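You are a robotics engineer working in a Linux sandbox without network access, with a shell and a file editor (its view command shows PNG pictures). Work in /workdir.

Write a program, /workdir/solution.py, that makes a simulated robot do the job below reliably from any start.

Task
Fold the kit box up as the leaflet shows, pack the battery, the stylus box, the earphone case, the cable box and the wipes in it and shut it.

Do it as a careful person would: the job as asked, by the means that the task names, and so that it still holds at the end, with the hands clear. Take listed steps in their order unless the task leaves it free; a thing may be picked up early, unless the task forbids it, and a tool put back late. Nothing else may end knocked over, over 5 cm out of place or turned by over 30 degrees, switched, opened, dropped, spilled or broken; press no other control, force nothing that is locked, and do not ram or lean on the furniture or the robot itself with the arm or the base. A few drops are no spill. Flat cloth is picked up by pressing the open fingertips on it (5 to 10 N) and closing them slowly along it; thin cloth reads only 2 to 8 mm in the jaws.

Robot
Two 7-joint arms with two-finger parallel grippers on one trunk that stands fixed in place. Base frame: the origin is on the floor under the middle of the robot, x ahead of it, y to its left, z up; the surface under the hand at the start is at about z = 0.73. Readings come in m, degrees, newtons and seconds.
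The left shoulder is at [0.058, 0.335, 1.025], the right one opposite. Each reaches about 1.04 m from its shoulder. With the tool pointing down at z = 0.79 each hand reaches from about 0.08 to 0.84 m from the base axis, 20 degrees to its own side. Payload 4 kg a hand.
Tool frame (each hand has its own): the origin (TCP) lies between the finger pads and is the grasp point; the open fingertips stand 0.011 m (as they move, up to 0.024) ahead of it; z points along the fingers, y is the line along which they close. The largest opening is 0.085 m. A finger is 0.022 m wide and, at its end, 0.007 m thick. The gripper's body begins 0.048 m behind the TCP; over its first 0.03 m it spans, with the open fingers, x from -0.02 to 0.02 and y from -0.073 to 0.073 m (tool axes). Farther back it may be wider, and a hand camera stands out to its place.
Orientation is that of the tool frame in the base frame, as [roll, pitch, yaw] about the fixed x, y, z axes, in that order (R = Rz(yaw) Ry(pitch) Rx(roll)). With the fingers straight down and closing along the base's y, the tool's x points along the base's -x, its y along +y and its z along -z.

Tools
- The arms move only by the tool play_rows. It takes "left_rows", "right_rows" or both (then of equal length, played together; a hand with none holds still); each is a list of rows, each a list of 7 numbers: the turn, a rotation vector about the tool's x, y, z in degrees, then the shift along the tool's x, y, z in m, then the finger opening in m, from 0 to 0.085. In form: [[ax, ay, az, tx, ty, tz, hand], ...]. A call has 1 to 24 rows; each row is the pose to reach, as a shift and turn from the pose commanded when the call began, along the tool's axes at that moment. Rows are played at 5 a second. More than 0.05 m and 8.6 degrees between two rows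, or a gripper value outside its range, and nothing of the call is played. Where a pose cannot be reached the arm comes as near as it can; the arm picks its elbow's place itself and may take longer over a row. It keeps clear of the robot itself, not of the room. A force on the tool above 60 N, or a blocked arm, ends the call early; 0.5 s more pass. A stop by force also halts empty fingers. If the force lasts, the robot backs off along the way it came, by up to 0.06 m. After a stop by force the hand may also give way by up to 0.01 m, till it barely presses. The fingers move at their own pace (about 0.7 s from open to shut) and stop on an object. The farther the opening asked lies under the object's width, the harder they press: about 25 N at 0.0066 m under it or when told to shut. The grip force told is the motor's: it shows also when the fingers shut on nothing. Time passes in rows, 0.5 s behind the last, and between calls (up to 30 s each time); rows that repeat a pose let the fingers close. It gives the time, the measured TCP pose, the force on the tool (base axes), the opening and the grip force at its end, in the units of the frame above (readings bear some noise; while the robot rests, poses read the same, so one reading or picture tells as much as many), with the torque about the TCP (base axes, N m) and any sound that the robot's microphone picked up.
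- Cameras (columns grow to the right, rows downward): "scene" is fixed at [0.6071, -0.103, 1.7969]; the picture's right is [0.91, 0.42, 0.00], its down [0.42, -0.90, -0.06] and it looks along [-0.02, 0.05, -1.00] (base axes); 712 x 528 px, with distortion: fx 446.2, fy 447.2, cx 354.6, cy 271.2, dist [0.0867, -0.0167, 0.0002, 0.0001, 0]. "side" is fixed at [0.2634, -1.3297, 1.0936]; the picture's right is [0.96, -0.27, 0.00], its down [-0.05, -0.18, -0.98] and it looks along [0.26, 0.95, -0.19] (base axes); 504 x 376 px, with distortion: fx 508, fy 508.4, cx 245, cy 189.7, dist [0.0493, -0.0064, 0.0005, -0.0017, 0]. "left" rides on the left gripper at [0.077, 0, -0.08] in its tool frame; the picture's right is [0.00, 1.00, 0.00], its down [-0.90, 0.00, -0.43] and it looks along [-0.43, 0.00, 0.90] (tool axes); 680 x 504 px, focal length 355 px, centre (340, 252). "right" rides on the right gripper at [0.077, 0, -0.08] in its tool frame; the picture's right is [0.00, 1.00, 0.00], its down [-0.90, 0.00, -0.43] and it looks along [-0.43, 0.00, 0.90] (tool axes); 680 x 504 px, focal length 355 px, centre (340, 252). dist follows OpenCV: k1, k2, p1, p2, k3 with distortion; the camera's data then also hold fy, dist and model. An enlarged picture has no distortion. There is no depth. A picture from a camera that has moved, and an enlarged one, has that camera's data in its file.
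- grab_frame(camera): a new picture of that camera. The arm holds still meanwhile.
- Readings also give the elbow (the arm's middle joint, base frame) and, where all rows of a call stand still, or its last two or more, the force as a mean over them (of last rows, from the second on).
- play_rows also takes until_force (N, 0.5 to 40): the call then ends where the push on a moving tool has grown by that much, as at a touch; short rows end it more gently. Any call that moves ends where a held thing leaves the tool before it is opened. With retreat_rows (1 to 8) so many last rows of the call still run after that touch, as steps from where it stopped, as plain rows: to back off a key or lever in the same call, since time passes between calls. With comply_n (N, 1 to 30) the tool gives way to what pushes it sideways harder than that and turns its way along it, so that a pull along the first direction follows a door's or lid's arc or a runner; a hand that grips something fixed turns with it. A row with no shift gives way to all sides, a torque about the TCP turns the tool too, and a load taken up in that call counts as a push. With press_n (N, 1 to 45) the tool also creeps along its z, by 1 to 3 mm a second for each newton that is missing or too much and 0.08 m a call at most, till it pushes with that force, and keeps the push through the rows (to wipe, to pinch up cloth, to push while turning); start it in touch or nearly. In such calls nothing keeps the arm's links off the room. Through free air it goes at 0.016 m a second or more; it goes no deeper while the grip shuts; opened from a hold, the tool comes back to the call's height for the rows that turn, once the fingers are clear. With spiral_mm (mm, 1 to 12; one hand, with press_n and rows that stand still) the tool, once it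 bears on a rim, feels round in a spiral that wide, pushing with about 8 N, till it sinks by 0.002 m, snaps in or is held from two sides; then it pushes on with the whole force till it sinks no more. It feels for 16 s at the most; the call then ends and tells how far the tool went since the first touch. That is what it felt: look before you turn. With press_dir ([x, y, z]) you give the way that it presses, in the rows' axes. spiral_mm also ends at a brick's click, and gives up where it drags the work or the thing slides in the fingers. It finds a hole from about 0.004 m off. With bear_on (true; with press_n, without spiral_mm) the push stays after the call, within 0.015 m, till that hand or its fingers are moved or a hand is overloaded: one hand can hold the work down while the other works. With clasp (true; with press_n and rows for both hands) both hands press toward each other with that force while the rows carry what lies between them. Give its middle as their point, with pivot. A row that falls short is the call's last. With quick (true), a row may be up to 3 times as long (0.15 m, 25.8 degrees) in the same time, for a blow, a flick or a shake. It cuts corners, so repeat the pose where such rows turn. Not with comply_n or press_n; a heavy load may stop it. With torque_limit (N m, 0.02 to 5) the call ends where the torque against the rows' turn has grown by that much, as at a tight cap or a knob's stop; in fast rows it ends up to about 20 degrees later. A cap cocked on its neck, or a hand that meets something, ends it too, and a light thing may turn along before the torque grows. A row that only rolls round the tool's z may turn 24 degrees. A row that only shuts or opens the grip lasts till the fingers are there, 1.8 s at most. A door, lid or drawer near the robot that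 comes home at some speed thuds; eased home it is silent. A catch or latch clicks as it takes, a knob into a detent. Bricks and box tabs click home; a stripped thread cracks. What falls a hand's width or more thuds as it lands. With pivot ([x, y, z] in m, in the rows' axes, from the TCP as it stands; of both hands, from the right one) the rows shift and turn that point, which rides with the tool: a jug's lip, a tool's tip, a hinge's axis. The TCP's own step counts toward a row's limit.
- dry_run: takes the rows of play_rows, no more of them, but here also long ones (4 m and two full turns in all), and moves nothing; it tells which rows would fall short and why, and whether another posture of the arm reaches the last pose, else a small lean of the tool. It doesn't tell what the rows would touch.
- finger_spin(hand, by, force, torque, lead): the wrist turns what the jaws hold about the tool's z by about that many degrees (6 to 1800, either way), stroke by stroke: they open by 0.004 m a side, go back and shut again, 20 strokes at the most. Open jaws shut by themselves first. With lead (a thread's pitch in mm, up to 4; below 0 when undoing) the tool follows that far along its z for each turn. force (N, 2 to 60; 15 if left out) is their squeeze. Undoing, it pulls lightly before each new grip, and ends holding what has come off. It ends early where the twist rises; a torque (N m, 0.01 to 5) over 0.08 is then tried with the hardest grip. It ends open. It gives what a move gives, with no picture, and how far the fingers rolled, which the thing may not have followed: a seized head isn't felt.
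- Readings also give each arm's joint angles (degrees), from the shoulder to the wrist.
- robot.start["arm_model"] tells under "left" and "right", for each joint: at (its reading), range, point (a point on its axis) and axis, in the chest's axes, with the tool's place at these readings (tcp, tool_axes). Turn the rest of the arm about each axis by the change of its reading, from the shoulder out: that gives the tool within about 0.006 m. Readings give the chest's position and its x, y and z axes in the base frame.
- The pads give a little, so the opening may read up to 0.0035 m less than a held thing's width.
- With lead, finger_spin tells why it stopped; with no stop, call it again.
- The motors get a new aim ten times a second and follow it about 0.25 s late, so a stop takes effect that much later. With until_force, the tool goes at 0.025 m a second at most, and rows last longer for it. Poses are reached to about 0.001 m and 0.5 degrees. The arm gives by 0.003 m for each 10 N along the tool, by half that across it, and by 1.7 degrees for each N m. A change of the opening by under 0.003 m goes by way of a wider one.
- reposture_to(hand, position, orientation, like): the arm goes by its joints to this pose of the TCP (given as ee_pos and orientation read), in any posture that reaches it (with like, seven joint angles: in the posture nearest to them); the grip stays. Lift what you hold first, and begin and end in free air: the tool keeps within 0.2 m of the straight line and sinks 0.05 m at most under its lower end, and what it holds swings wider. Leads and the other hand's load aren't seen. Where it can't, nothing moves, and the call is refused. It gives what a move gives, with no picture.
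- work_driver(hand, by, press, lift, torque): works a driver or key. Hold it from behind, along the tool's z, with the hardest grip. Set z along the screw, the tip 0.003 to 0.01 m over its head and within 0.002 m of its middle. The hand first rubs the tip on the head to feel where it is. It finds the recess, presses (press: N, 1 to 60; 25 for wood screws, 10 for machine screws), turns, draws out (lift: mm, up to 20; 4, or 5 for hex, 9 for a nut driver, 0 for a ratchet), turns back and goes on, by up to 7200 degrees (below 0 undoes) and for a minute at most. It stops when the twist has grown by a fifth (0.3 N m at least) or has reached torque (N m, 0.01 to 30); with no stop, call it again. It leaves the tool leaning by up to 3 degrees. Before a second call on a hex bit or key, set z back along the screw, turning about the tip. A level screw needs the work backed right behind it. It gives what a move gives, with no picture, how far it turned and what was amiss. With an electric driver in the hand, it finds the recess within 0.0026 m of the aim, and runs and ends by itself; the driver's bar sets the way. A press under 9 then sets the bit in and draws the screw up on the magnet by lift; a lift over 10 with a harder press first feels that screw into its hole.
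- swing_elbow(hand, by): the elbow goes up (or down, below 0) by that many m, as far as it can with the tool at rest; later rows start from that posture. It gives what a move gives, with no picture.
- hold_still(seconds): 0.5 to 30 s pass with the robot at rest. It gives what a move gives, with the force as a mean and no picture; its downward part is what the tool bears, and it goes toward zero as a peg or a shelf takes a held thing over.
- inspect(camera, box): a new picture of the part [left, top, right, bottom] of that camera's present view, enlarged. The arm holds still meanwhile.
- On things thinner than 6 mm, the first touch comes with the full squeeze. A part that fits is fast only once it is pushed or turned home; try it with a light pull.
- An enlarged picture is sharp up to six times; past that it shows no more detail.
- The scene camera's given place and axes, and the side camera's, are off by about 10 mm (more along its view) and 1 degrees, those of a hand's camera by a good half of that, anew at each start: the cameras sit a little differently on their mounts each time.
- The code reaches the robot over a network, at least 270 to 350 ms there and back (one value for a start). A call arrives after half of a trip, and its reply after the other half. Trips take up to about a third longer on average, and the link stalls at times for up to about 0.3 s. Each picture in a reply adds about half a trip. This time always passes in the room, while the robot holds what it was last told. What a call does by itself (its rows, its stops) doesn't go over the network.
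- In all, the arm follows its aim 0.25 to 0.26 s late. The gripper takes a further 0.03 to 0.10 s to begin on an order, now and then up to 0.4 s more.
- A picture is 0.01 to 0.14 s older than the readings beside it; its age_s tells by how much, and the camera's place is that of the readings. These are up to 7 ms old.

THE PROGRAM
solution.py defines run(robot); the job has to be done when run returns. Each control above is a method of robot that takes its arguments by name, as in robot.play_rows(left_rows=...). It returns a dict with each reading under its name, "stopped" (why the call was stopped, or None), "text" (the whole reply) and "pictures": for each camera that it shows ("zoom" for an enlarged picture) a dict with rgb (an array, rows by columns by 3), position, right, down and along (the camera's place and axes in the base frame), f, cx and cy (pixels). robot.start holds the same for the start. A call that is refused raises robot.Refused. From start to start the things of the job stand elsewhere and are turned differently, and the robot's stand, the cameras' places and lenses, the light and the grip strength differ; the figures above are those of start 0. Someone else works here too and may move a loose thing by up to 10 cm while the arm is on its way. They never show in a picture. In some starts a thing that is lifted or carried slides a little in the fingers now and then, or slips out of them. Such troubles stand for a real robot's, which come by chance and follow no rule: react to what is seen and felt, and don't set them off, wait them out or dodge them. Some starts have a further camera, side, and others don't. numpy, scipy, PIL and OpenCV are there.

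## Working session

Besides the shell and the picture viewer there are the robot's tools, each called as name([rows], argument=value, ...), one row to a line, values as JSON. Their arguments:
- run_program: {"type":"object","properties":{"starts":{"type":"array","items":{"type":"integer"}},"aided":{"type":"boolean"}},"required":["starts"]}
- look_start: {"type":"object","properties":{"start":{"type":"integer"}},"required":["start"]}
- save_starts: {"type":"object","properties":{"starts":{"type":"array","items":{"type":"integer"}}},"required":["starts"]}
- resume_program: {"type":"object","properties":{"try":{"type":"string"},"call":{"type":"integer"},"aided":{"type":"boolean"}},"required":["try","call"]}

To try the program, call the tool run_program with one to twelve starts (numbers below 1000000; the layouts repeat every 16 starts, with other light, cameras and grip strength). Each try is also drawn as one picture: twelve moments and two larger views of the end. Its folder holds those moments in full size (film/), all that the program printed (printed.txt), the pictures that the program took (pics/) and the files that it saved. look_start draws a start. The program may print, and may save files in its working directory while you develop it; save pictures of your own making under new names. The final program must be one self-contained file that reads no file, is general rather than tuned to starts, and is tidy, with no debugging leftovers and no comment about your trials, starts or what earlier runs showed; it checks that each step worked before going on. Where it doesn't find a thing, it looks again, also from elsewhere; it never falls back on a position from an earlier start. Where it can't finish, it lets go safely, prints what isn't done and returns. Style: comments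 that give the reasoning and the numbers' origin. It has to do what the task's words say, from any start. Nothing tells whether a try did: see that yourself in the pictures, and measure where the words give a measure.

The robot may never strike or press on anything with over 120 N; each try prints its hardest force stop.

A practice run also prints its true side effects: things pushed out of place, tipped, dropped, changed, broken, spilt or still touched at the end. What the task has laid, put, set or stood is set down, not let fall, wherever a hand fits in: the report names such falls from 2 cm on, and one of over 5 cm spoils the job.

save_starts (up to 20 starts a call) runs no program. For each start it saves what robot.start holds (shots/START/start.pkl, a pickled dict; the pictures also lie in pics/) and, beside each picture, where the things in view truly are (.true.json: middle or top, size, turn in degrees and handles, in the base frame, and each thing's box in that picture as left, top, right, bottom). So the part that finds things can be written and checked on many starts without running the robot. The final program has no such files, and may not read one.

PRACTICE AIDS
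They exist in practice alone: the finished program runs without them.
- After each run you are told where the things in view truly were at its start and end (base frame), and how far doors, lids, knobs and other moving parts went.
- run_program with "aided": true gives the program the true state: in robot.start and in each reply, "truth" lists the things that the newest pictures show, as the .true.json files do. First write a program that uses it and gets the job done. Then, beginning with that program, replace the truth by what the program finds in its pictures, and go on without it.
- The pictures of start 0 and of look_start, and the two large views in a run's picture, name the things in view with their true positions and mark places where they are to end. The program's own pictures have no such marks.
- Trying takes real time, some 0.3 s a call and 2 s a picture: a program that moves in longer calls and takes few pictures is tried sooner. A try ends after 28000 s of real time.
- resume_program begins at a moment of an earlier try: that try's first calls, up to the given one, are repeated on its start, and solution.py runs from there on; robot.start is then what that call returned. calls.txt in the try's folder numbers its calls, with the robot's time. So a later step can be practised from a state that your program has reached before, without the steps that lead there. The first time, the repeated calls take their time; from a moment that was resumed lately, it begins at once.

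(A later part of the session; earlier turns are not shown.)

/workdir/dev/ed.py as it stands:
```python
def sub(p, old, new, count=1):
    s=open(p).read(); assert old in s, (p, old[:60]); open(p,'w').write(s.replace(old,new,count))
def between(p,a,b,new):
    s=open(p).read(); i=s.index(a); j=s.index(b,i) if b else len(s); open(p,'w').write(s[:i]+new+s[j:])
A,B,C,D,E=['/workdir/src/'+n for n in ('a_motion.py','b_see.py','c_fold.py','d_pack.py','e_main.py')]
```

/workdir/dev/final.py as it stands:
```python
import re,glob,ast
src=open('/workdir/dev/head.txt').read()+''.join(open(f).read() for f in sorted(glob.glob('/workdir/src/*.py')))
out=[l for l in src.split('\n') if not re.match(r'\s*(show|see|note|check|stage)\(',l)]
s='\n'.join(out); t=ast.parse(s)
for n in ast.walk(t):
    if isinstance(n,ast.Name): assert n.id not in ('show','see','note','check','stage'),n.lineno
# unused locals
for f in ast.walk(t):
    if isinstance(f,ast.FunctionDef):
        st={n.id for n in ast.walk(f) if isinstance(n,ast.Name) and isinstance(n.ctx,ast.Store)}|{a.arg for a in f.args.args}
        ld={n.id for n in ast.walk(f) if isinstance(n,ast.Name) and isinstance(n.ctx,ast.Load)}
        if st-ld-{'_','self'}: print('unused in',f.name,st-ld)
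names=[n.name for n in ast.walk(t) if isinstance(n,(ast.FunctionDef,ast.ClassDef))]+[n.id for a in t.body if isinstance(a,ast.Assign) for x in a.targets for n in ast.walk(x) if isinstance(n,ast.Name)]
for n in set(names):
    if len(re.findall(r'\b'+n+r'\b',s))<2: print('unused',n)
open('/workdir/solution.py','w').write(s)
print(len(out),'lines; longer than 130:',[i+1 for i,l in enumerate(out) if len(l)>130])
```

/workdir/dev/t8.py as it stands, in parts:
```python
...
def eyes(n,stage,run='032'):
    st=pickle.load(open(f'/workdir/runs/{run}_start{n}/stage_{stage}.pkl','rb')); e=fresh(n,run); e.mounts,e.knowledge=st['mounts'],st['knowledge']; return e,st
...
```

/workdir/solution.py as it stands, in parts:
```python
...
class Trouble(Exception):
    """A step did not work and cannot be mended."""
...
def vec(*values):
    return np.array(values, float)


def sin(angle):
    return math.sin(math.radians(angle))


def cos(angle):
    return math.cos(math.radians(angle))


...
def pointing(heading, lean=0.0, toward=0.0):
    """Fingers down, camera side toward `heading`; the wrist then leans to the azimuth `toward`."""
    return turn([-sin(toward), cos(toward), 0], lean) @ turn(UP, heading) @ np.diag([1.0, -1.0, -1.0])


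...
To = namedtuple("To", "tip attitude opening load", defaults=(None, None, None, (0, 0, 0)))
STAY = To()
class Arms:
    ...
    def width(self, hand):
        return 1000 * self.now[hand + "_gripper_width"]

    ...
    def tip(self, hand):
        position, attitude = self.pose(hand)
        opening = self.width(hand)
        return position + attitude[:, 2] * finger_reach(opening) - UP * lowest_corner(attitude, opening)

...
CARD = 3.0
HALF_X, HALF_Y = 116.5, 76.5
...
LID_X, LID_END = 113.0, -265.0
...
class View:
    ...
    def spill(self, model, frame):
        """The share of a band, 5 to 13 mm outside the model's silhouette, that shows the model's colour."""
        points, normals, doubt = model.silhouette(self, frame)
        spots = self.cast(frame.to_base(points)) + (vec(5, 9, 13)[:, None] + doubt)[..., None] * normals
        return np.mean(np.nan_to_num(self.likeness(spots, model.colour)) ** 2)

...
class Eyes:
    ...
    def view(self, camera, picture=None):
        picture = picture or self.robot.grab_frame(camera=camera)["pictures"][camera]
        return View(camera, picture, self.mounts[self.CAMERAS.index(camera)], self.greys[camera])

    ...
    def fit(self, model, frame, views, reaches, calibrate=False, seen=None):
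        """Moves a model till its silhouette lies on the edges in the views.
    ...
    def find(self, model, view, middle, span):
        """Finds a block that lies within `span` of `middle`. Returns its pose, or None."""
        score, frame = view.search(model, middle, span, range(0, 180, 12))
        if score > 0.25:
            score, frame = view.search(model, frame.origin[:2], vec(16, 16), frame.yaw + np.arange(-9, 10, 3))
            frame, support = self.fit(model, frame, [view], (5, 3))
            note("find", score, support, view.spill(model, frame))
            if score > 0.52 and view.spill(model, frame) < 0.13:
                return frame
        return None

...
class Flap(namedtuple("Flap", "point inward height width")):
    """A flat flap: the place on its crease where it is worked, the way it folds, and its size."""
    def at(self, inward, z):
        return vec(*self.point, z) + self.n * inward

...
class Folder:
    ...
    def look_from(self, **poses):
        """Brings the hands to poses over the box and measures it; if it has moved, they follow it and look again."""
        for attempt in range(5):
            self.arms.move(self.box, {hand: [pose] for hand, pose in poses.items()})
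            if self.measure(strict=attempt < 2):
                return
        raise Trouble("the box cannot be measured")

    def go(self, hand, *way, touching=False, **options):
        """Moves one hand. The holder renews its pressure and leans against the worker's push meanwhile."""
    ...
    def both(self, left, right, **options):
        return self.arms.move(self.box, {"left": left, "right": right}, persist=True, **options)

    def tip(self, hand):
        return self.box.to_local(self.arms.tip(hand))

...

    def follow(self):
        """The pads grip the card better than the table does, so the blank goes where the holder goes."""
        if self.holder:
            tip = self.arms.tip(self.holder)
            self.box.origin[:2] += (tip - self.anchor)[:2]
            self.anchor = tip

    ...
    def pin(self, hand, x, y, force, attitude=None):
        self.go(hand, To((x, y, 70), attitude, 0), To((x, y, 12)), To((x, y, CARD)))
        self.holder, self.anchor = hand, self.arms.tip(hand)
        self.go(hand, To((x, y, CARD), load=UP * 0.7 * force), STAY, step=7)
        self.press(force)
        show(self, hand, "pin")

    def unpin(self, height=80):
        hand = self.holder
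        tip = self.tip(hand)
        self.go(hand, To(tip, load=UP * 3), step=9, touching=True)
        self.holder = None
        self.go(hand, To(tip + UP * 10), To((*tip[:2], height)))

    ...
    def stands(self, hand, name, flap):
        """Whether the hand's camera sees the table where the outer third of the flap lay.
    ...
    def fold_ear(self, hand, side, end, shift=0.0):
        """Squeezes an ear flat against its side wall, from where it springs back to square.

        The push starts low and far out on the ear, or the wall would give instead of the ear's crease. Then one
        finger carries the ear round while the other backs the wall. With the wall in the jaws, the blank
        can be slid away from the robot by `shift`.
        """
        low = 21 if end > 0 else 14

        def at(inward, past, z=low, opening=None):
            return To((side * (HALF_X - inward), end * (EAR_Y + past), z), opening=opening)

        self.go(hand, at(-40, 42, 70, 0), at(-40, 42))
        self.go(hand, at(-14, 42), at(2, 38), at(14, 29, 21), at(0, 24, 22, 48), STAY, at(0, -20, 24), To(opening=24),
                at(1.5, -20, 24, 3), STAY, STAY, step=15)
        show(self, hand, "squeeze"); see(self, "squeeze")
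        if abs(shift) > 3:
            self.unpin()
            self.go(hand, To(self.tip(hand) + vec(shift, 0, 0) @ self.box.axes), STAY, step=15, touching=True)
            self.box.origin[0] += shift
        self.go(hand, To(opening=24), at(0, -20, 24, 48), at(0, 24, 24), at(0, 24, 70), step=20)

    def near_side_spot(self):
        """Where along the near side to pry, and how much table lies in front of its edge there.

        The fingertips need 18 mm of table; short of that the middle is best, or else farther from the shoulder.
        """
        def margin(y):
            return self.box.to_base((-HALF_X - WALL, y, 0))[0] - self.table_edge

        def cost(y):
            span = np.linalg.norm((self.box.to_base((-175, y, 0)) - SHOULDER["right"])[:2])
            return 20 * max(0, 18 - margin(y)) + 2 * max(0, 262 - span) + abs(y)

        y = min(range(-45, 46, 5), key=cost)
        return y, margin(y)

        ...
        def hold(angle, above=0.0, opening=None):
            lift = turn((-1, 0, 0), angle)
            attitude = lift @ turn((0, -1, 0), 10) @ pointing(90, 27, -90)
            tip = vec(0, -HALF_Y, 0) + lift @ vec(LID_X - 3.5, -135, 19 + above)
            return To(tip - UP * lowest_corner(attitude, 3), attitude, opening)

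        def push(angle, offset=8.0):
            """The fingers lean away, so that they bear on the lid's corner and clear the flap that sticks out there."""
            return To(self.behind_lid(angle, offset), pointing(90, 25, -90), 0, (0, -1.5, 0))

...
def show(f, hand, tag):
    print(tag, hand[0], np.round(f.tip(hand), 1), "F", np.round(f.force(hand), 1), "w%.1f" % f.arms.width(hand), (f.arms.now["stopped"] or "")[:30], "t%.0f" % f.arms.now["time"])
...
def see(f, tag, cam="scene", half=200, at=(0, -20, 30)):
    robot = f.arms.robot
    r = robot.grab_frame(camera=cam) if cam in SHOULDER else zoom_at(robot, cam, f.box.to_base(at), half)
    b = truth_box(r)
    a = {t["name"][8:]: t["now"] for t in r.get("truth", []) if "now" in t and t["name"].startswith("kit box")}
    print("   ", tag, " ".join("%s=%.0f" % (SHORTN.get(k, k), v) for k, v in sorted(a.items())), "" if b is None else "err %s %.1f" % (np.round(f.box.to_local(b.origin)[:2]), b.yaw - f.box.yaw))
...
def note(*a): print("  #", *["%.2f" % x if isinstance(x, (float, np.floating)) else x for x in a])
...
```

```bash
cd /workdir && awk 'NR>290{printf "%6d\t%s\n", NR, $0}' src/c_fold.py
```

```text
   291	            see(self, "side")
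   292	            self.press(20)
   293	            self.fold_ear("right", side, 1)
   294	            if side != first:
   295	                shift = 0
   296	            elif side < 0:
   297	                shift = min(0, self.table_edge + 176 - self.box.origin[0])
   298	            else:
   299	                shift = max(0, 34 - self.near_side_spot()[1])
   300	            self.fold_ear("right", side, -1, shift)
   301	            self.folds.update({("side", side): (83, 6), ("front ear", side): (97, 10), ("back ear", side): (97, 10)})
   302	            see(self, "ear")
   303	            if self.holder:
   304	                self.unpin()
   305	            self.both([To((x, 150, 100))], [To((110 * side, -130, 100))])
   306	
   307	    def raise_front(self):
   308	        """The inner wall is folded up first; it is then the handle by which the front wall is raised."""
   309	        hand = "left"
   310	        crest = WALL + WALL_TOP
   311	        self.look_from(left=To((0, 170, 100), pointing(-180)), right=To((0, -130, 100)))
   312	        # A thing may lie right at the blank's edge. Coming off the card, the fingers edge it aside rather than land on it.
   313	        self.go(hand, To((0, 160, 40)), To((0, 160, 10)), To((0, 194, 10)), To((0, 188, 40)), step=15)
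   314	        flap = Flap((0, HALF_Y + crest - 3), (0, -1), INNER + 3, 2 * HALF_X)
   315	        self.fold_flap(hand, -180, "inner wall", flap, (0, -50), -90, 122)
   316	        self.go(hand, To((0, 135, 66), opening=60), STAY, STAY)
   317	        self.go(hand, To((0, 133, 18)), To((0, 131, 18), opening=30), To((0, HALF_Y + crest, 18), opening=0), STAY, STAY,
   318	                step=30)
   319	        show(self, hand, "pinch")
   320	        self.go(hand, *[To((0, HALF_Y + crest * cos(a), 18 + crest * sin(a)), load=(0, 7 * sin(a), -7 * cos(a)))
   321	                        for a in range(10, 91, 10)], STAY, step=20)
   322	        show(self, hand, "up"); see(self, "up")
   323	        self.go(hand, To((0, 88, 68)), To((0, 98, 70), opening=44), To((0, 108, 110)))
   324	
   325	    def roll_front(self):
   326	        """One finger rolls the inner wall over and down while the other backs the front wall; then they close on it."""
   327	        def lead(y, z, opening=36, load=(0, 0, 0)):
   328	            return To((ROLL_X, y + opening / 2, z), opening=opening, load=load)
   329	
   330	        self.go("left", lead(146, 110), step=30)
   331	        # An elbow that has drifted far outward would put the forearm where the right wrist is to come.
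   332	        x, y, _ = self.box.to_local(1000 * np.array(self.arms.now["left_elbow"]))
   333	        note("elbow", (x - ROLL_X) / (y - HALF_Y))
   334	        if x - ROLL_X > 0.5 * (y - HALF_Y):
   335	            self.arms.raise_elbow("left", 70)
   336	        self.go("left", lead(146, 62), lead(106, 68), lead(86, 76, load=(0, 3, 0)), step=30)
   337	        self.go("left", lead(68, 76, load=(0, 4, 2)), lead(58, 67, load=(0, 4, 4)), lead(53, 55, load=(0, 2, 6)),
   338	                lead(52, 43, load=(0, 0, 11)), STAY, step=8)
   339	        show(self, "left", "over")
   340	        self.go("left", lead(48, 40, 31, (0, 0, 10)), lead(48, 33, 31, (0, 0, 14)), STAY, step=5)
   341	        show(self, "left", "half")
   342	        self.go("left", lead(56, 28, 23, (0, 0, 12)), STAY, lead(63, 23, 16, (0, 0, 7)), STAY, step=5)
   343	        show(self, "left", "most")
   344	        self.go("left", lead(70, 22, 5), STAY, STAY, step=5)
   345	        show(self, "left", "shut")
   346	        see(self, "rolled")
   347	
   348	    def flatten_front(self):
   349	        """The right jaws reach below the rolled wall's free edge; from there they have the leverage to press it flat."""
   350	        def straddle(outer, z, opening):
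   351	            return To((-ROLL_X, outer - opening / 2, z), pointing(0), opening)
   352	
   353	        self.go("right", To((-ROLL_X, 0, 80), pointing(0), 56), straddle(86, 80, 56), straddle(86, 50, 56))
   354	        self.go("right", straddle(86, 9, 56), step=20)
   355	        self.go("right", straddle(83, 9, 44), straddle(82, 9, 30), straddle(81, 9, 16), straddle(74, 9, 0), STAY, STAY, step=8)
   356	        show(self, "right", "flat"); show(self, "left", "   "); see(self, "flat")
   357	        self.go("left", To(opening=20), STAY, To((ROLL_X, 73, 14)), To(opening=0), STAY, STAY, step=15)
   358	        show(self, "right", "both"); show(self, "left", "   "); see(self, "both")
   359	        middle = self.tip("right")[1]
   360	        self.go("right", To(opening=30), STAY, To((-ROLL_X, middle, 75)), To((-ROLL_X, middle - 20, 80), pointing(90, 12, -90), 0))
   361	        return middle
   362	
   363	    def lock_front(self, middle):
   364	        """Presses on the wall's top, which lies at Y = `middle`, till its two tabs click and it is level: 40 to 46 N.
   365	
   366	        The top still slopes, so a push inward adds to the moment that levels it. The left jaws ease their grip,
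   367	        to let the inner wall slide, and draw it down.
   368	        """
   369	        top = vec(-ROLL_X, middle - 1, 48)
   370	        self.both([To(opening=6)], [To(top + UP * 20), To(top + UP * 6), To(top, load=UP * 15), STAY], step=15)
   371	        show(self, "right", "on"); show(self, "left", "   ")
   372	        for force in (44, 48, 51):
   373	            # Fingertips that are this low have missed the wall's top, or slid off it.
   374	            if self.tip("right")[2] < 35:
   375	                break
   376	            pressed = self.both([To(self.tip("left") - UP * 2, load=UP * 12), STAY, STAY, STAY],
   377	                                [To(self.tip("right") - UP * 2, load=(0, 9, force)), STAY, STAY, STAY],
   378	                                step=5, touching=SHOULDER, bend=45)
   379	            show(self, "right", "top"); show(self, "left", "   "); see(self, "top")
   380	            if self.arms.clicks >= 2 and (self.force("right")[2] > 46 or not pressed):
   381	                break
   382	        self.both([To(self.tip("left"))], [To(top + UP * 6), To(top + UP * 60)], step=12)
   383	        see(self, "locked")
   384	
   385	    def close_front(self):
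   386	        """Rolls the front wall over the ears and locks it; without both clicks it is flattened and pressed anew."""
   387	        self.roll_front()
   388	        self.unpin()
   389	        for _ in range(4):
   390	            self.lock_front(self.flatten_front())
   391	            if self.arms.clicks >= 2:
   392	                self.folds.update({"front wall": (89, 1), "wall top": (91, 0), "inner wall": (90, 0)})
   393	                for side in (1, -1):
   394	                    self.folds.update({("side", side): (90, 1), ("front ear", side): (90, 0)})
   395	                return
   396	        raise Trouble("the front wall's tabs did not click home")
   397	
   398	    def slide(self, place):
   399	        """Slides the box to a new place by its front wall."""
   400	        grip = To((ROLL_X, 73, 22), pointing(-180))
   401	        self.go("left", grip, To(opening=0), STAY)
   402	        self.box = place
   403	        self.go("left", grip, STAY, step=15)
   404	        self.go("left", To(opening=34), To((ROLL_X, 73, 100)), To((0, 60, 110), pointing(-110)))
   405	
   406	    def square_up(self):
   407	        """Both wings need table beside them, short of the leaflet, and the left hand has to reach the lid."""
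   408	        self.go("right", To((60, -120, 110)), To((0, -250, 110), pointing(90)))
   409	        front = self.box.to_base((0, HALF_Y, 0))[1] + max(0, 45 - abs(self.box.yaw))
   410	        self.slide(Frame(np.clip(480, self.table_edge + 191, self.table_edge + 223), front - HALF_Y, 0))
   411	
   412	    def azimuth(self, hand, x, y):
   413	        """The way for the hand to lean over a point of the box: toward its shoulder, but not over the near wing."""
   414	        out = self.box.to_local(SHOULDER[hand])[:2] - (x, y)
   415	        return min(115, math.degrees(math.atan2(out[1], out[0])))
   416	
   417	    def crease_lid_flaps(self):
   418	        """Wings and tuck flap are creased while the table backs the lid.
   419	
   420	        Laid right over, the wings spring back to square. The tuck flap is left short of that: the lid has no catch,
   421	        and only the flap's push on the front wall keeps it shut.
   422	        """
   423	        for side in (1, -1):
   424	            if side < 0 and self.box.origin[0] < 450:
   425	                # The near wing would lie too close under the right shoulder; the far one no longer needs room.
   426	                self.go("left", To((ROLL_X, 73, 100), pointing(-180), 34))
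   427	                self.slide(Frame(self.table_edge + 256, self.box.origin[1], 0))
   428	            flap, spot = Flap((side * LID_X, -200), (-side, 0), WING, 130), (-45 * side, -180)
   429	            self.fold_flap("right", 90, ("wing", side), flap, spot, self.azimuth("left", *spot), 170, press=12, passes=2)
   430	            self.folds["wing", side] = (96, 4)
   431	            see(self, "wing", at=(0, -130, 20))
   432	            self.unpin(100)
   433	            self.both([To((0, -40, 110))], [To((110 * side, -290, 100))])
   434	        flap, spot = Flap((0, LID_END), (0, 1), TUCK, 210), (-10, -172)
   435	        self.fold_flap("right", 0, "tuck flap", flap, spot, self.azimuth("left", *spot), 105)
   436	        self.folds["tuck flap"] = (60, 6)
   437	        see(self, "flap", at=(0, -130, 20))
   438	        self.unpin(100)
   439	
   440	    def behind_lid(self, angle, offset):
   441	        """Back wall and lid go up as one panel; this is a point `offset` behind its far corner and 20 mm lower."""
   442	        return vec(0, -HALF_Y - PANEL * cos(angle) - offset, PANEL * sin(angle) - 20)
   443	
   444	    def raise_back(self):
   445	        """Lifting the lid by a wing breaks the back wall's crease and leaves room for the fingers behind it.
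   446	
   447	        A crease gives at once when it is bent back, so the jaws hold the wing a little past square.
   448	        """
   449	        def hold(angle, above=0.0, opening=None):
   450	            lift = turn((-1, 0, 0), angle)
   451	            attitude = lift @ turn((0, -1, 0), 10) @ pointing(90, 27, -90)
   452	            tip = vec(0, -HALF_Y, 0) + lift @ vec(LID_X - 3.5, -135, 19 + above)
   453	            return To(tip - UP * lowest_corner(attitude, 3), attitude, opening)
   454	
   455	        def push(angle, offset=8.0):
   456	            """The fingers lean away, so that they bear on the lid's corner and clear the flap that sticks out there."""
   457	            return To(self.behind_lid(angle, offset), pointing(90, 25, -90), 0, (0, -1.5, 0))
   458	
   459	        self.both([To((-40, 0, 110), pointing(-180, 24, 90), 0)], [To((100, -280, 100))])
   460	        self.look_from(left=To((-40, 0, 110)), right=hold(0, 60, 34))
   461	        self.pin("left", -40, 0, 24)
   462	        self.go("right", hold(0), To(opening=0), STAY, step=30)
   463	        show(self, "right", "pinch")
   464	        self.go("right", *[hold(angle) for angle in range(6, 61, 6)], STAY, STAY, step=20)
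   465	        show(self, "right", "lifted"); see(self, "lifted", at=(0, -130, 20))
   466	        self.go("right", To(opening=34), To((100, -160, 185)), To((60, -260, 185)), To((0, -310, 150), pointing(90, 25, -90), 0))
   467	        see(self, "let go", at=(0, -130, 20))
   468	        self.go("right", push(12, 35))
   469	        self.go("right", *[push(angle) for angle in np.linspace(12, 94, 8)], STAY, STAY, step=14)
   470	        show(self, "right", "back"); see(self, "back", at=(0, -130, 20))
   471	        self.go("right", *[push(angle, 15) for angle in (75, 60, 45)], To((0, -290, 120)), To((0, -300, 240), pointing(0)), step=30)
   472	        self.unpin(120)
   473	        self.folds.update({"back wall": (38, 8), "lid": (3, 6)})
   474	        see(self, "rest", at=(0, -130, 20))
   475	
   476	    def lower_lid(self):
   477	        """The right jaws cup back wall and lid; the left fingers back the light box, then tuck the flap in."""
   478	        hinge = vec(0, -HALF_Y, WALL + CARD / 2)
   479	
   480	        def jaws(front, lean, load=(0, 0, 0)):
   481	            """The open right hand, with the inner edge of its front fingertip at `front`."""
   482	            attitude = pointing(0, lean, -90)
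   483	            middle = front - 42.5 * vec(0, cos(lean), sin(lean))
   484	            return To(middle - UP * lowest_corner(attitude, 85), attitude, 85, load)
   485	
   486	        def behind(angle, clear=0.0):
   487	            return jaws(self.behind_lid(angle, 12.5 + clear) + UP * 5, 10)
   488	
   489	        def on(elevation, radius, lean):
   490	            out = CARD / 2 + 9 * max(0, sin(elevation - lean))
   491	            return jaws(hinge + turn((1, 0, 0), elevation) @ vec(0, radius, out), lean, 2 * vec(0, -sin(elevation), cos(elevation)))
   492	
   493	        def cup(elevation, load, gap=0.0):
   494	            lean = elevation + 6.5
   495	            return jaws(vec(0, -HALF_Y - CARD / 2 - gap, 38) + 85 * vec(0, cos(lean), sin(lean)), lean, load)
   496	
   497	        def tuck(elevation, angle, radius=24, force=0.0):
   498	            """The left fingertips' upper edge on the flap, which hangs `angle` forward of plumb."""
   499	            edge = hinge + turn((1, 0, 0), elevation) @ vec(0, PANEL - WALL, 0) + turn((1, 0, 0), angle) @ vec(0, CARD / 2, -radius)
   500	            return To(edge + (0, 9.5, -11), load=force * vec(0, cos(angle), sin(angle)))
   501	
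   502	        self.arms.travel("left", self.box, (0, 130, 110), 90, 30, 90, 60)
   503	        self.arms.travel("right", self.box, (0, -320, 240), 0)
   504	        self.look_from(left=To((0, 130, 110)), right=jaws(vec(0, -280, 220), 10))
   505	        self.both([To((0, 105, 28)), To((0, 88, 26))], [behind(30, 30)])
   506	        self.go("right", *[behind(angle) for angle in (35, 50, 65, 80, 92)], on(80, 127, 12), on(70, 118, 16), on(58, 105, 22),
   507	                on(46, 90, 28), on(36, 76, 32), cup(28, (0, -1, 2), 9), step=15)
   508	        show(self, "right", "cup"); show(self, "left", "   "); see(self, "cup")
   509	        self.go("right", cup(26, (0, -5, 2)), STAY, step=6)
   510	        show(self, "right", "clamp"); show(self, "left", "   "); see(self, "clamp")
   511	        self.go("left", To((0, 125, 30)), To((0, 125, 85)))
   512	        self.both([tuck(20, 75, 30), tuck(20, 50), tuck(20, 35, force=3), tuck(20, 20, force=5), tuck(20, 5, force=6), STAY],
   513	                  [cup(20, (0, -1, 2)), STAY, cup(20, (0, -2, 2)), cup(20, (0, -4, 3)), cup(20, (0, -5, 3)), STAY], step=8)
   514	        show(self, "right", "tuck"); show(self, "left", "   "); see(self, "tuck"); see(self, "tuck", cam="left")
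   515	        self.both([tuck(15, 3, 23, 6), tuck(10, 0, 13, 6), STAY], [cup(15, (0, -5, 4)), cup(10, (0, -5, 5)), STAY], step=5)
   516	        show(self, "right", "in"); show(self, "left", "   "); see(self, "in")
   517	        self.go("left", To((0, 100, 55)), To((0, 110, 30)), To((0, 88, 26)), step=20)
   518	        see(self, "in")
   519	        self.go("right", cup(5, (0, -3, 5)), cup(0, (0, -4, 6)), cup(-2, (0, -5, 12)), STAY, STAY, step=5)
   520	        show(self, "right", "home"); show(self, "left", "   "); see(self, "home")
   521	        self.go("right", cup(0, (0, -2, 0)), cup(3, (0, 0, 0), 5), STAY, step=4)
   522	        show(self, "right", "off"); see(self, "off")
   523	        self.both([To((0, 120, 32)), To((0, 140, 120))], [jaws(vec(0, -40, 100), 10), jaws(vec(0, -200, 230), 10)])
   524	        see(self, "end"); see(self, "end", cam="left")
   525	
   526	    def is_shut(self):
   527	        """Seen at a slant from behind, a lid that gapes by 10 mm stands out 14 mm past the shut box's outline."""
   528	        self.arms.travel("right", self.box, (0, -130, 220), -75, 35, -75)
   529	        self.go("right", To((0, -120, 160)))
   530	        views = self.views()
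   531	        self.go("right", To((0, -130, 220)))
   532	        model = box_model({**self.folds, "back wall": (89, 1), "lid": (92, 2), "tuck flap": (87, 0),
   533	                           ("back ear", 1): (93, 0), ("back ear", -1): (93, 0)})
   534	        box, support = self.eyes.fit(model, self.box, views, (14, 6, 3))
   535	        note("shut", support, *[view.spill(model, box) for view in views], *self.box.to_local(box.origin)[:2])
   536	        return max(view.spill(model, box) for view in views) < 0.06
   537	
   538	    def shut_lid(self):
   539	        for _ in range(3):
   540	            self.lower_lid()
   541	            if self.is_shut():
   542	                return
   543	            self.folds.update({"back wall": (65, 25), "lid": (55, 35)})
   544	        raise Trouble("the lid does not stay shut")
```

```bash
cd /workdir && cat -n src/d_pack.py; cat dev/quiet.py dev/dbg.py
```

```text
     1	
     2	
     3	# The things to pack, with their width, length and height, and where each goes: the middle in the box's frame
     4	# and the direction of its length. Fingers need 17 mm beside a thing and 29 mm toward a wall, so the long things
     5	# lie along the back, where the wall leans away, and the short ones in a row in front of them, 23 mm apart.
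     6	# The back ears reach in to X = 64, so the long things are held off their middles by `hold` along X.
     7	Thing = namedtuple("Thing", "name colour size place lengthwise hold")
     8	THINGS = (Thing("battery", (-0.14, 0.22), (44, 88, 19), (-56, -32), 0, 13),
     9	          Thing("stylus box", (0.9, -0.05), (24, 105, 17), (48, -40), 0, -11),
    10	          Thing("earphone case", WHITE, (42, 52, 19), (-64, 26), 90, 0),
    11	          Thing("cable box", (0.3, -0.8), (38, 66, 18), (64, 17), 90, 0),
    12	          Thing("wipes", (-0.57, 0.0), (40, 56, 17), (0, 25), 90, 0))
    13	# Heights of the fingertips: when they grip a thing on the table, and when they carry it over the 48 mm walls.
    14	GRIP, CARRY = 4.0, 66.0
    15	
    16	
    17	class Packer:
    18	    """Puts the things into the open box, looking before each grip and after each release."""
    19	
    20	    def __init__(self, folder):
    21	        self.folder, self.arms, self.eyes = folder, folder.arms, folder.eyes
    22	        self.hand = None
    23	
    24	    def middle(self):
    25	        """The middle of the table's clear part, in front of the box."""
    26	        return vec(self.folder.table_edge + 205, self.folder.box.origin[1] + 200, TABLE)
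    27	
    28	    def find(self, thing, view, middle, span):
    29	        """Looks only in the clear part of the table.
    30	
    31	        Past it lie a pale floor, the leaflets (410 mm from the edge) and another job's blue jig (490 mm from the box),
    32	        which could pass for the white case or the battery.
    33	        """
    34	        view.box, edge = self.folder.box, self.folder.table_edge
    35	        low, high = np.clip([middle[:2] - span, middle[:2] + span], (edge + 20, -1000), (edge + 400, view.box.origin[1] + 465))
    36	        lying = self.eyes.find(block_model(thing), view, (low + high) / 2, (high - low) / 2)
    37	        return lying if lying and lying.origin[0] < edge + 405 else None
    38	
    39	    def from_above(self, middle, half):
    40	        """The scene camera's picture of a square of the table, with the hands out of its way."""
    41	        self.arms.park([self.hand] if self.hand else SHOULDER)
    42	        self.hand = None
    43	        return self.eyes.close_up(middle[:2], half)
    44	
    45	    def overview(self):
    46	        """Where each thing lies according to the scene camera; None for those it does not show."""
    47	        middle = self.middle()
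    48	        view = self.from_above(middle, 430)
    49	        return {thing: self.find(thing, view, middle, (205, 360)) for thing in THINGS}
    50	
    51	    def search(self, thing):
    52	        """Looks for a thing with the scene camera, and then all along the table with the left hand's."""
    53	        lying = self.overview()[thing]
    54	        for y in (280, 20, 400):
    55	            if lying is None:
    56	                spot = vec(self.folder.table_edge + 190, self.folder.box.origin[1] + y)
    57	                self.take("left")
    58	                self.arms.travel("left", BASE, (*spot, 240), -90, opening=85)
    59	                lying = self.find(thing, self.eyes.view("left"), spot, (220, 160))
    60	        return lying
    61	
    62	    def take(self, hand):
    63	        """Only one hand at a time is over the table."""
    64	        if self.hand not in (None, hand):
    65	            self.arms.park([self.hand])
    66	        self.hand = hand
    67	
    68	    def plan(self, thing, lying):
    69	        """Chooses the hand, its headings at both ends, and the pitch that lets it reach both.
    70	
    71	        The pitch has to be the same at both ends for the thing to land flat. The hand's camera, which sticks out
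    72	        by 100 mm, has to stay off the leaflets: they stand 410 mm behind the table's edge and lean back by 1 in 2.
    73	        """
    74	        box, plans = self.folder.box, []
    75	        ends = lying.to_base((0, 0, GRIP)), box.to_base((*thing.place, GRIP + CARD))
    76	        for hand, (low, high) in HEADINGS.items():
    77	            picks, drops = ([h for h in yaw + np.arange(-540, 541, 180) if low <= h <= high]
    78	                            for yaw in (lying.yaw, box.yaw + thing.lengthwise))
    79	            for pick, drop, pitch in itertools.product(picks, drops, range(-24, 25, 4)):
    80	                cost = abs(pitch) * (1 if pitch > 0 else 1.5) + abs(pick - drop) / 30 + 10 * (hand == "right")
    81	                for tip, heading, weight in zip(ends, (pick, drop), (1.5, 6)):
    82	                    attitude = pointing(heading, pitch, heading + 180)
    83	                    span = np.linalg.norm(tip - 333 * attitude[:, 2] - SHOULDER[hand])
    84	                    camera = BASE.to_local(tip + attitude @ (100, 0, -90))
    85	                    cost += weight * max(0, span - 705, 265 - span)
    86	                    cost += 4 * max(0, camera[0] - camera[2] / 2 - self.folder.table_edge - 385)
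    87	                plans.append((cost, hand, pick, drop, pitch))
    88	        return min(plans)[1:]
    89	
    90	    def fly(self, spot, height, heading, pitch, opening=None):
    91	        """Moves the working hand over a spot; it turns only while it is well away from the leaflets."""
    92	        arms, hand, limit = self.arms, self.hand, self.folder.table_edge + 300
    93	        here = BASE.to_local(arms.tip(hand))
    94	        if here[0] > limit + 5 and not arms.move(BASE, {hand: [To((limit, *here[1:]))]}):
    95	            return False
    96	        # The raised lid stands up to 190 mm high behind the box.
    97	        level = max(height, here[2]) if here[1] < self.folder.box.origin[1] - HALF_Y else min(here[2], height + 60)
    98	        return (arms.travel(hand, BASE, (min(spot[0], limit), spot[1], level), heading, pitch, heading + 180, opening)
    99	                and (level < height + 3 and spot[0] < limit or arms.move(BASE, {hand: [To((*spot[:2], height))]})))
   100	
   101	    def look(self, thing):
   102	        """Finds a thing within 130 mm of the working hand."""
   103	        return self.find(thing, self.eyes.view(self.hand), self.arms.tip(self.hand), (130, 130))
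   104	
   105	    def in_box(self, lying):
   106	        return (np.abs(self.folder.box.to_local(lying.origin)[:2]) < (HALF_X, HALF_Y)).all()
   107	
   108	    def packed(self, thing, lying, tolerance):
   109	        """Wings and tuck flap come down 109 mm to either side and 63 mm in front of the middle."""
   110	        width, length, _ = thing.size
   111	        corners = self.folder.box.to_local(lying.to_base([(x, y, 0) for x, y in strip(length / 2, -width / 2, width / 2)]))
   112	        astray = np.linalg.norm(corners[:, :2].mean(axis=0) - thing.place)
   113	        note("lies", thing.name, *corners[:, :2].mean(axis=0), (lying.yaw - self.folder.box.yaw - thing.lengthwise + 90) % 180 - 90)
   114	        return astray < tolerance and np.abs(corners[:, 0]).max() < 108 and -70 < corners[:, 1].min() and corners[:, 1].max() < 62
   115	
   116	    def descend(self, spot, height, attitude=None):
   117	        """Comes down to within 22 mm of `height`, slowly so that the arm settles, and the rest of the way by touch.
   118	
   119	        A light touch may be no more than a jolt or a springy ear, so it only counts if a firmer push meets it too.
   120	        """
   121	        arms, hand = self.arms, self.hand
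   122	        return (arms.move(BASE, {hand: [To(spot + UP * (height + 52), attitude), To(spot + UP * (height + 22)), STAY]}, step=15)
   123	                and any(arms.move(BASE, {hand: [To(spot + UP * height), STAY]}, until_force=force) for force in (4, 8)))
   124	
   125	    def grip(self, thing, lying, heading, pitch, ahead):
   126	        """Grips a thing `ahead` of its middle and lifts it. Returns how high the fingertips were, or None."""
   127	        arms, hand = self.arms, self.hand
   128	        spot = lying.origin - UP * TABLE + turn(UP, heading)[:, 0] * ahead
   129	        arrived = self.descend(spot, GRIP, pointing(heading, pitch, heading + 180))
   130	        height = GRIP if arrived else arms.tip(hand)[2] - TABLE + 1
   131	        arms.move(BASE, {hand: [To(spot + UP * height, opening=thing.size[0] - 16), STAY, STAY]})
   132	        show(self.folder, hand, "grip"); note("aim", *self.folder.box.to_local(spot)[:2])
   133	        height = arms.tip(hand)[2] - TABLE
   134	        if arms.width(hand) < thing.size[0] - 10:
   135	            return None
   136	        return height if arms.move(BASE, {hand: [To(spot + UP * (height + CARRY - GRIP))]}, step=20) else None
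   137	
   138	    def lay(self, thing, heading, pitch, height, ahead):
   139	        """Carries the thing to its place and sets it down by touch; a look shows whether it has slid in the fingers."""
   140	        arms, hand, offset = self.arms, self.hand, turn(UP, heading)[:, 0] * ahead
   141	        place = self.folder.box.to_base((*thing.place, 0)) - UP * TABLE + offset
   142	        if not self.fly(place, height + CARRY - GRIP, heading, pitch):
   143	            return False
   144	        tip = BASE.to_local(arms.tip(hand))
   145	        gripped = Frame(*(tip - offset)[:2], heading)
   146	        held, support = self.eyes.fit(block_model(thing, tip[2] - height), gripped, [self.eyes.view(hand)], (28, 10, 3))
   147	        note("held", support, *gripped.to_local(held.origin)[:2], held.yaw - heading)
   148	        if support > 8:
   149	            place += gripped.origin - held.origin
   150	        self.descend(place, height + CARD - 4)
   151	        show(self.folder, hand, "down")
   152	        return True
   153	
   154	    def let_go(self, thing):
   155	        """The jaws open only a little, as the neighbours lie close."""
   156	        tip = BASE.to_local(self.arms.tip(self.hand))
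   157	        self.arms.move(BASE, {self.hand: [To(tip, opening=thing.size[0] + 7), STAY, To(tip + UP * 25), To((*tip[:2], CARRY + 10))]}, step=25)
   158	
   159	    def drag(self, thing, lying):
   160	        """Draws a thing 30 mm sideways with a fingertip on its top: one that stands falls over, one that lies slides."""
   161	        goal = self.folder.box.to_base((*thing.place, 0)) if self.in_box(lying) else self.middle()
   162	        way = lying.axes[:, 1] * math.copysign(1, lying.to_local(goal)[1])
   163	        hand, heading, _, pitch = self.plan(thing, lying)
   164	        self.take(hand)
   165	        # On the leading half of its top, the finger's own pressure does not hold the thing upright.
   166	        spot = lying.origin + 6 * way
   167	        self.fly(spot, max(CARRY, thing.size[2] + 25), heading, pitch, 0)
   168	        self.arms.move(BASE, {hand: [To((*spot[:2], 10))]}, until_force=4)
   169	        top = BASE.to_local(self.arms.tip(hand))
   170	        show(self.folder, hand, "drag from")
   171	        self.arms.move(BASE, {hand: [To(top, load=UP * 8), To(top + 30 * way, load=UP * 8 - 4 * way), STAY]}, step=8, touching=[hand])
   172	        show(self.folder, hand, "drag to")
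   173	        self.arms.rise(hand, top[2] + 60)
   174	
   175	    def tip_over(self, thing):
   176	        """A thing that has fallen out of the hand may stand on its end or its side; from 30 mm on, that is too tall."""
   177	        width, length, height = thing.size
   178	        shapes = [thing._replace(size=size) for size in ((height, width, length), (height, length, width)) if size[2] > 30]
   179	        lost_at = self.arms.tip(self.hand)
   180	        for _ in range(3):
   181	            view = self.from_above(lost_at, 250)
   182	            standing = [(shape, lying) for shape in shapes if (lying := self.find(shape, view, lost_at, (150, 150)))]
   183	            # A tall shape also fits within the outline of a thing that lies flat.
   184	            if not standing or self.find(thing, view, lost_at, (150, 150)):
   185	                return
   186	            note("standing", standing[0][0].size); check(self.folder, thing.name, standing[0][1])
   187	            self.drag(*standing[0])
   188	
   189	    def pack_thing(self, thing, lying):
   190	        """Packs a thing; if it has been moved, slips or lands badly, it is found and gripped anew."""
   191	        misses, expected = 0, None
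   192	        for attempt in range(12):
   193	            lying = lying or self.search(thing)
   194	            if lying is None:
   195	                raise Trouble(f"the {thing.name} cannot be found")
   196	            hand, pick, drop, pitch = self.plan(thing, lying)
   197	            note("plan", thing.name, hand, pick, drop, pitch)
   198	            self.take(hand)
   199	            self.fly(lying.origin, CARRY, pick, pitch, thing.size[0] + (9 if self.in_box(lying) else 18))
   200	            # The white case may not show in the hand's shadow. Where it has twice been seen from afar, that has to do.
   201	            confirmed = expected and np.linalg.norm(lying.origin - expected.origin) < 5
   202	            expected, lying = lying, self.look(thing) or (lying if confirmed else None)
   203	            check(self.folder, thing.name, lying)
   204	            if lying is None:
   205	                continue
   206	            turned = (lying.yaw - expected.yaw + 90) % 180 - 90
   207	            if np.linalg.norm(lying.origin - expected.origin) > 20 or abs(turned) > 15:
   208	                continue
   209	            # Where the fingers found no room, they try farther along the thing.
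   210	            ahead = (thing.hold * cos(drop - self.folder.box.yaw), thing.size[1] / 4, -thing.size[1] / 4)[misses % 3]
   211	            height = self.grip(thing, lying, pick + turned, pitch, ahead)
   212	            misses += height is None
   213	            # A thing that lands high has either slid down in the fingers or come to rest on a neighbour.
   214	            laid = (height is not None and self.lay(thing, drop, pitch, height, ahead)
   215	                    and self.arms.tip(hand)[2] - TABLE - height < CARD + 8 + 2 * attempt)
   216	            self.let_go(thing)
   217	            if not laid:
   218	                self.tip_over(thing)
   219	            lying = laid and self.look(thing) or self.search(thing)
   220	            check(self.folder, thing.name, lying)
   221	            # What was felt to land in its place, and shows nowhere else, lies there in the shade.
   222	            if laid and (lying is None or self.packed(thing, lying, 10 + 4 * attempt)):
   223	                return
   224	            if lying and height is None and misses % 2 == 0:
   225	                self.drag(thing, lying)
   226	                lying = None
   227	        raise Trouble(f"the {thing.name} could not be packed")
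   228	
   229	    def pack(self):
   230	        """Packs the things in the task's order, then checks from above that none lies outside the box."""
   231	        self.arms.park()
   232	        self.arms.home(420)
   233	        for done in range(4):
   234	            found = self.overview()
   235	            self.folder.measure()
   236	            astray = [thing for thing, lying in found.items() if not (self.in_box(lying) if lying else done)]
   237	            if not astray:
   238	                return
   239	            for thing in astray:
   240	                self.pack_thing(thing, found[thing])
   241	        raise Trouble("not all things stay in the box")
def see(*a, **k): pass


np.set_printoptions(suppress=True, linewidth=200)
_log = open("log.txt", "w")
def print(*a):
    _log.write(" ".join(str(x) for x in a) + "\n"); _log.flush()
SHORTN = {"left side": "LS", "right side": "RS", "left front ear": "LFE", "right front ear": "RFE", "left back ear": "LBE", "right back ear": "RBE", "front wall": "FW", "wall top": "WT", "inner wall": "IW", "back wall": "BW", "lid": "LID", "left lid wing": "LW", "right lid wing": "RW", "lid flap": "TF"}
def truth_box(r):
    t = [t for t in r.get("truth", []) if t["name"] == "kit box"]
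    if not t: return None
    t = t[0]; yaw = (t["yaw"] % 360) - 180
    ax = [np.array(k["axis"]) for k in r["truth"] if k["name"] in ("kit box front wall", "kit box wall top", "kit box inner wall", "kit box back wall", "kit box lid")]
    if ax:
        a = ax[0] * np.sign(ax[0] @ turn(UP, yaw)[:, 0]); yaw = (math.degrees(math.atan2(a[1], a[0])) + yaw) / 2
    return Frame(1000 * t["centre"][0], 1000 * t["centre"][1], yaw)
def show(f, hand, tag):
    print(tag, hand[0], np.round(f.tip(hand), 1), "F", np.round(f.force(hand), 1), "w%.1f" % f.arms.width(hand), (f.arms.now["stopped"] or "")[:30], "t%.0f" % f.arms.now["time"])
_cams = {}
def zoom_at(robot, cam, p, half):
    c = _cams[cam] = _cams.get(cam) or robot.grab_frame(camera=cam)["pictures"][cam]
    d = p / 1000 - c["position"]; z = d @ c["along"]
    u, v = c["f"] * (d @ c["right"]) / z + c["cx"], c["f"] * (d @ c["down"]) / z + c["cy"]
    w = half / 1000 / z * c["f"]; H, W = c["rgb"].shape[:2]
    return robot.inspect(camera=cam, box=[int(x) for x in (max(0, u - w), max(0, v - w * .74), min(W, u + w), min(H, v + w * .74))])
def see(f, tag, cam="scene", half=200, at=(0, -20, 30)):
    robot = f.arms.robot
    r = robot.grab_frame(camera=cam) if cam in SHOULDER else zoom_at(robot, cam, f.box.to_base(at), half)
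    b = truth_box(r)
    a = {t["name"][8:]: t["now"] for t in r.get("truth", []) if "now" in t and t["name"].startswith("kit box")}
    print("   ", tag, " ".join("%s=%.0f" % (SHORTN.get(k, k), v) for k, v in sorted(a.items())), "" if b is None else "err %s %.1f" % (np.round(f.box.to_local(b.origin)[:2]), b.yaw - f.box.yaw))
_jl = open("joints.txt", "w")
_play0 = Arms._play
def _play1(self, poses, options):
    try: return _play0(self, poses, options)
    finally:
        _jl.write("%.1f %s %s\n" % (self.now["time"], np.round(self.now["left_joint angles"]), np.round(self.now["right_joint angles"]))); _jl.flush()
        for h, w in poses.items():
            d = np.linalg.norm(w[-1][0] - self.pose(h)[0])
            if d > 27: _jl.write("   bend %s %.1f %s\n" % (h, d, self.now["stopped"]))
        for k, v in self.now.items():
            if "heard" in k: print("SOUND", v)
            if "out of reach" in k or "clear" in k: print("SHORT", k, v, len(next(iter(poses.values()))))
        if self.now["stopped"] and "until_force" not in options: print("STOP", self.now["stopped"])
Arms._play = _play1
def truth_edge(r):
    for t in r.get("truth", []):
        if t["name"] == "castor body": return 1000 * t["centre"][0] - 236
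        if t["name"] == "body rest": return 1000 * t["centre"][0] - 242
def note(*a): print("  #", *["%.2f" % x if isinstance(x, (float, np.floating)) else x for x in a])
_seen = {}
_view0 = Eyes.view
def _view1(self, camera, picture=None):
    if picture is None:
        r = self.robot.grab_frame(camera=camera); picture = r["pictures"][camera]; _seen.update({t["name"]: t for t in r.get("truth", [])})
    return _view0(self, camera, picture)
Eyes.view = _view1
def check(f, tag, lying=0):
    T = {t["name"]: t for t in f.arms.robot.start.get("truth", [])}; T.update(_seen)
    if not T: return
    if tag == "edge": print("    edge %.0f true %.0f" % (f.table_edge, truth_edge(f.arms.robot.start) or 0)); return
    if lying != 0:
        t = T.get(tag)
        if t: print("    ", tag, "none" if lying is None else "err %s %.1f" % (np.round(1000 * np.array(t["centre"][:2]) - lying.origin[:2], 1), (t["yaw"] - lying.yaw) % 180 - 90), "z", t["centre"][2], "tilt", t.get("tilt"))
        return
    b = truth_box({"truth": list(T.values())})
    print("    ", tag, "err %s %.1f" % (np.round(f.box.to_local(b.origin)[:2], 1), b.yaw - f.box.yaw), "at", np.round(f.box.origin[:2]), "%.1f" % f.box.yaw)
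    if tag == "measured" and RESCUE and (np.linalg.norm((b.origin - f.box.origin)[:2]) > 4 or abs(b.yaw - f.box.yaw) > 1.3): print("     RESCUE"); f.box = b
RESCUE = False
_calls = [0]
def stage(f, name):
    import pickle
    print("==", name, "t%.0f" % f.arms.now["time"])
    pickle.dump(dict(box=f.box and (*f.box.origin[:2], f.box.yaw), edge=f.table_edge, folds=f.folds, greys=f.eyes.greys, mounts=f.eyes.mounts, knowledge=f.eyes.knowledge, holder=f.holder, anchor=f.anchor, pressure=f.pressure,
                     aim=f.arms.aim, wanted=f.arms.wanted, opening=f.arms.opening, time=f.arms.now["time"], scene={k: v for k, v in f.eyes.scene.items() if k != "rgb"}), open("stage_%s.pkl" % name.replace(" ", "_").replace("'", ""), "wb"))
    return
```

```bash
cd /workdir && cp -r src dev/src_ctx11a && cat > /tmp/e.py <<'EOF'
import sys; sys.path.insert(0,'/workdir/dev')
from ed import *
between(C,'''        self.go(hand, at(-40, 42, 70, 0), at(-40, 42))''','''    def near_side_spot''','''        for _ in range(3):
            self.go(hand, at(-40, 42, 70, 0), at(-40, 42))
            self.go(hand, at(-14, 42), at(2, 38), at(14, 29, 21), at(0, 24, 22, 48), STAY, at(0, -20, 24), To(opening=24),
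                    at(1.5, -20, 24, 3), STAY, STAY, step=15)
            show(self, hand, "squeeze"); see(self, "squeeze")
            squeezed = self.layers(hand) >= 2
            if squeezed and abs(shift) > 3:
                self.unpin()
                self.go(hand, To(self.tip(hand) + vec(shift, 0, 0) @ self.box.axes), STAY, step=15, touching=True)
                self.box.origin[0] += shift
            self.go(hand, To(opening=24), at(0, -20, 24, 48), at(0, 24, 24), at(0, 24, 70), step=20)
            if squeezed:
                return
        raise Trouble("an ear could not be folded in")

''')
sub(C,'''    def follow(self):''','''    def layers(self, hand):
        """How many thicknesses of card the shut jaws hold."""
        return round(self.arms.width(hand) / CARD)

    def follow(self):''')
between(C,'''        self.go(hand, To((0, 135, 66), opening=60), STAY, STAY)''','''    def roll_front''','''        for _ in range(3):
            self.go(hand, To((0, 135, 66), opening=60), STAY, STAY)
            self.go(hand, To((0, 133, 18)), To((0, 131, 18), opening=30), To((0, HALF_Y + crest, 18), opening=0), STAY, STAY,
                    step=30)
            show(self, hand, "pinch")
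            if self.layers(hand):
                break
        else:
            raise Trouble("the inner wall could not be gripped")
        self.go(hand, *[To((0, HALF_Y + crest * cos(a), 18 + crest * sin(a)), load=(0, 7 * sin(a), -7 * cos(a)))
                        for a in range(10, 91, 10)], STAY, step=20)
        show(self, hand, "up"); see(self, "up")
        self.go(hand, To((0, 88, 68)), To((0, 98, 70), opening=44), To((0, 108, 110)))

''')
between(C,'''        self.both([To((-40, 0, 110), pointing(-180, 24, 90), 0)]''','''    def lower_lid''','''        self.both([To((-40, 0, 110), pointing(-180, 24, 90), 0)], [To((100, -280, 100))])
        for _ in range(3):
            self.look_from(left=To((-40, 0, 110)), right=hold(0, 60, 34))
            self.pin("left", -40, 0, 24)
            self.go("right", hold(0), To(opening=0), STAY, step=30)
            show(self, "right", "pinch")
            if self.layers("right"):
                break
            self.go("right", To(opening=34), hold(0, 60))
            self.unpin(110)
        else:
            raise Trouble("the lid could not be gripped by its wing")
        self.go("right", *[hold(angle) for angle in range(6, 61, 6)], STAY, STAY, step=20)
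        show(self, "right", "lifted"); see(self, "lifted", at=(0, -130, 20))
        self.go("right", To(opening=34), To((100, -160, 185)), To((60, -260, 185)))
        for _ in range(3):
            self.go("right", To((0, -310, 150), pointing(90, 25, -90), 0), push(12, 35))
            self.go("right", *[push(angle) for angle in np.linspace(12, 94, 8)], STAY, STAY, step=14)
            show(self, "right", "back"); see(self, "back", at=(0, -130, 20))
            self.go("right", *[push(angle, 15) for angle in (75, 60, 45)], To((0, -290, 120)), To((0, -300, 240), pointing(0)),
                    step=30)
            # The panel springs back to about 38 degrees, which bares the table under the lid's last 40 mm.
            if self.stands("right", "back wall", Flap((0, LID_END + 70), (0, 1), 70, 2 * LID_X)):
                break
        else:
            raise Trouble("the back wall does not stay up")
        self.unpin(120)
        self.folds.update({"back wall": (38, 8), "lid": (3, 6)})
        see(self, "rest", at=(0, -130, 20))

''')
# tidy
sub(B,'''            frame, support = self.fit(model, frame, [view], (5, 3))
            note("find", score, support, view.spill(model, frame))''','''            frame = self.fit(model, frame, [view], (5, 3))[0]
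            note("find", score, view.spill(model, frame))''')
sub(C,'''        box, support = self.eyes.fit(model, self.box, views, (14, 6, 3))
        note("shut", support, *''','''        box = self.eyes.fit(model, self.box, views, (14, 6, 3))[0]
        note("shut", *''')
open('/tmp/ok','w')
EOF
python3 /tmp/e.py && python3 dev/final.py && awk 'length>124{print NR": "length": "$0}' solution.py
```

```text
unused run
1392 lines; longer than 130: [267, 328, 586, 959, 1094, 1102, 1291, 1304]
208: 129:             swings = {hand: Rotation.from_matrix(a1 @ a0.T).as_rotvec(degrees=True) for hand, (_, a0, _, a1, _) in moves.items()}
267: 133:             orientation=Rotation.from_matrix(reachable).as_euler("xyz", degrees=True).tolist(), like=[-20, 23, -54, 98, 19, 70, -38])
328: 133:             ("wing", "lid", [(LID_X, -128), (LID_X, -257.5), (LID_X + WING, -247), (LID_X + WING, -175), (144, -158), (132, -141)])):
362: 127:         out, back = ((self.clearance(view, frame, spots[0] + way * steps[..., None] * normals) > 0.8 * steps - 0.5).all(axis=0)
461: 125:         along, across = np.moveaxis(tint @ [[colour[0], -colour[1]], [colour[1], colour[0]]] / np.dot(colour, colour), -1, 0)
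585: 129:         poses = [view.search(model, frame.origin[:2], vec(140, 140), frame.yaw + np.arange(-9, 10, 3), 0.5)[1] for view in views]
586: 139:         return self.fit(model, poses[-1], views, (30, 12, 5, 3), True, [view.edges(model, pose, 8) for view, pose in zip(views, poses)])[0]
771: 129:         # A lean for reach lifts one corner of the pad. If that one led, it would ride over the card, so the hand turns a little.
775: 130:         self.go(hand, To(out, load=UP * 7), To(edge, load=UP * 8 - n * 2), To(edge, load=UP * 10 - n * 0.85 * push), STAY, step=5)
784: 125:         # Too little push lets the edge slip and too much shoves the blank, so each part of the arc starts from what is felt.
816: 129:         self.go(hand, *again, on(min(end - 15, 140), 1), on(100, 0), To(flap.at(-28, radius + 6)), To(flap.at(-28, 70)), step=16)
922: 125:             self.go(hand, To((0, 133, 18)), To((0, 131, 18), opening=30), To((0, HALF_Y + crest, 18), opening=0), STAY, STAY,
956: 127:         self.go("right", straddle(83, 9, 44), straddle(82, 9, 30), straddle(81, 9, 16), straddle(74, 9, 0), STAY, STAY, step=8)
959: 131:         self.go("right", To(opening=30), STAY, To((-ROLL_X, middle, 75)), To((-ROLL_X, middle - 20, 80), pointing(90, 12, -90), 0))
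1069: 127:             self.go("right", *[push(angle, 15) for angle in (75, 60, 45)], To((0, -290, 120)), To((0, -300, 240), pointing(0)),
1094: 132:             return jaws(hinge + turn((1, 0, 0), elevation) @ vec(0, radius, out), lean, 2 * vec(0, -sin(elevation), cos(elevation)))
1102: 132:             edge = hinge + turn((1, 0, 0), elevation) @ vec(0, PANEL - WALL, 0) + turn((1, 0, 0), angle) @ vec(0, CARD / 2, -radius)
1109: 127:         self.go("right", *[behind(angle) for angle in (35, 50, 65, 80, 92)], on(80, 127, 12), on(70, 118, 16), on(58, 105, 22),
1113: 125:         self.both([tuck(20, 75, 30), tuck(20, 50), tuck(20, 35, force=3), tuck(20, 20, force=5), tuck(20, 5, force=6), STAY],
1173: 127:         low, high = np.clip([middle[:2] - span, middle[:2] + span], (edge + 20, -1000), (edge + 400, view.box.origin[1] + 465))
1251: 130:         return astray < tolerance and np.abs(corners[:, 0]).max() < 108 and -70 < corners[:, 1].min() and corners[:, 1].max() < 62
1259: 128:         return (arms.move(BASE, {hand: [To(spot + UP * (height + 52), attitude), To(spot + UP * (height + 22)), STAY]}, step=15)
1291: 141:         self.arms.move(BASE, {self.hand: [To(tip, opening=thing.size[0] + 7), STAY, To(tip + UP * 25), To((*tip[:2], CARRY + 10))]}, step=25)
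1304: 134:         self.arms.move(BASE, {hand: [To(top, load=UP * 8), To(top + 30 * way, load=UP * 8 - 4 * way), STAY]}, step=8, touching=[hand])
```

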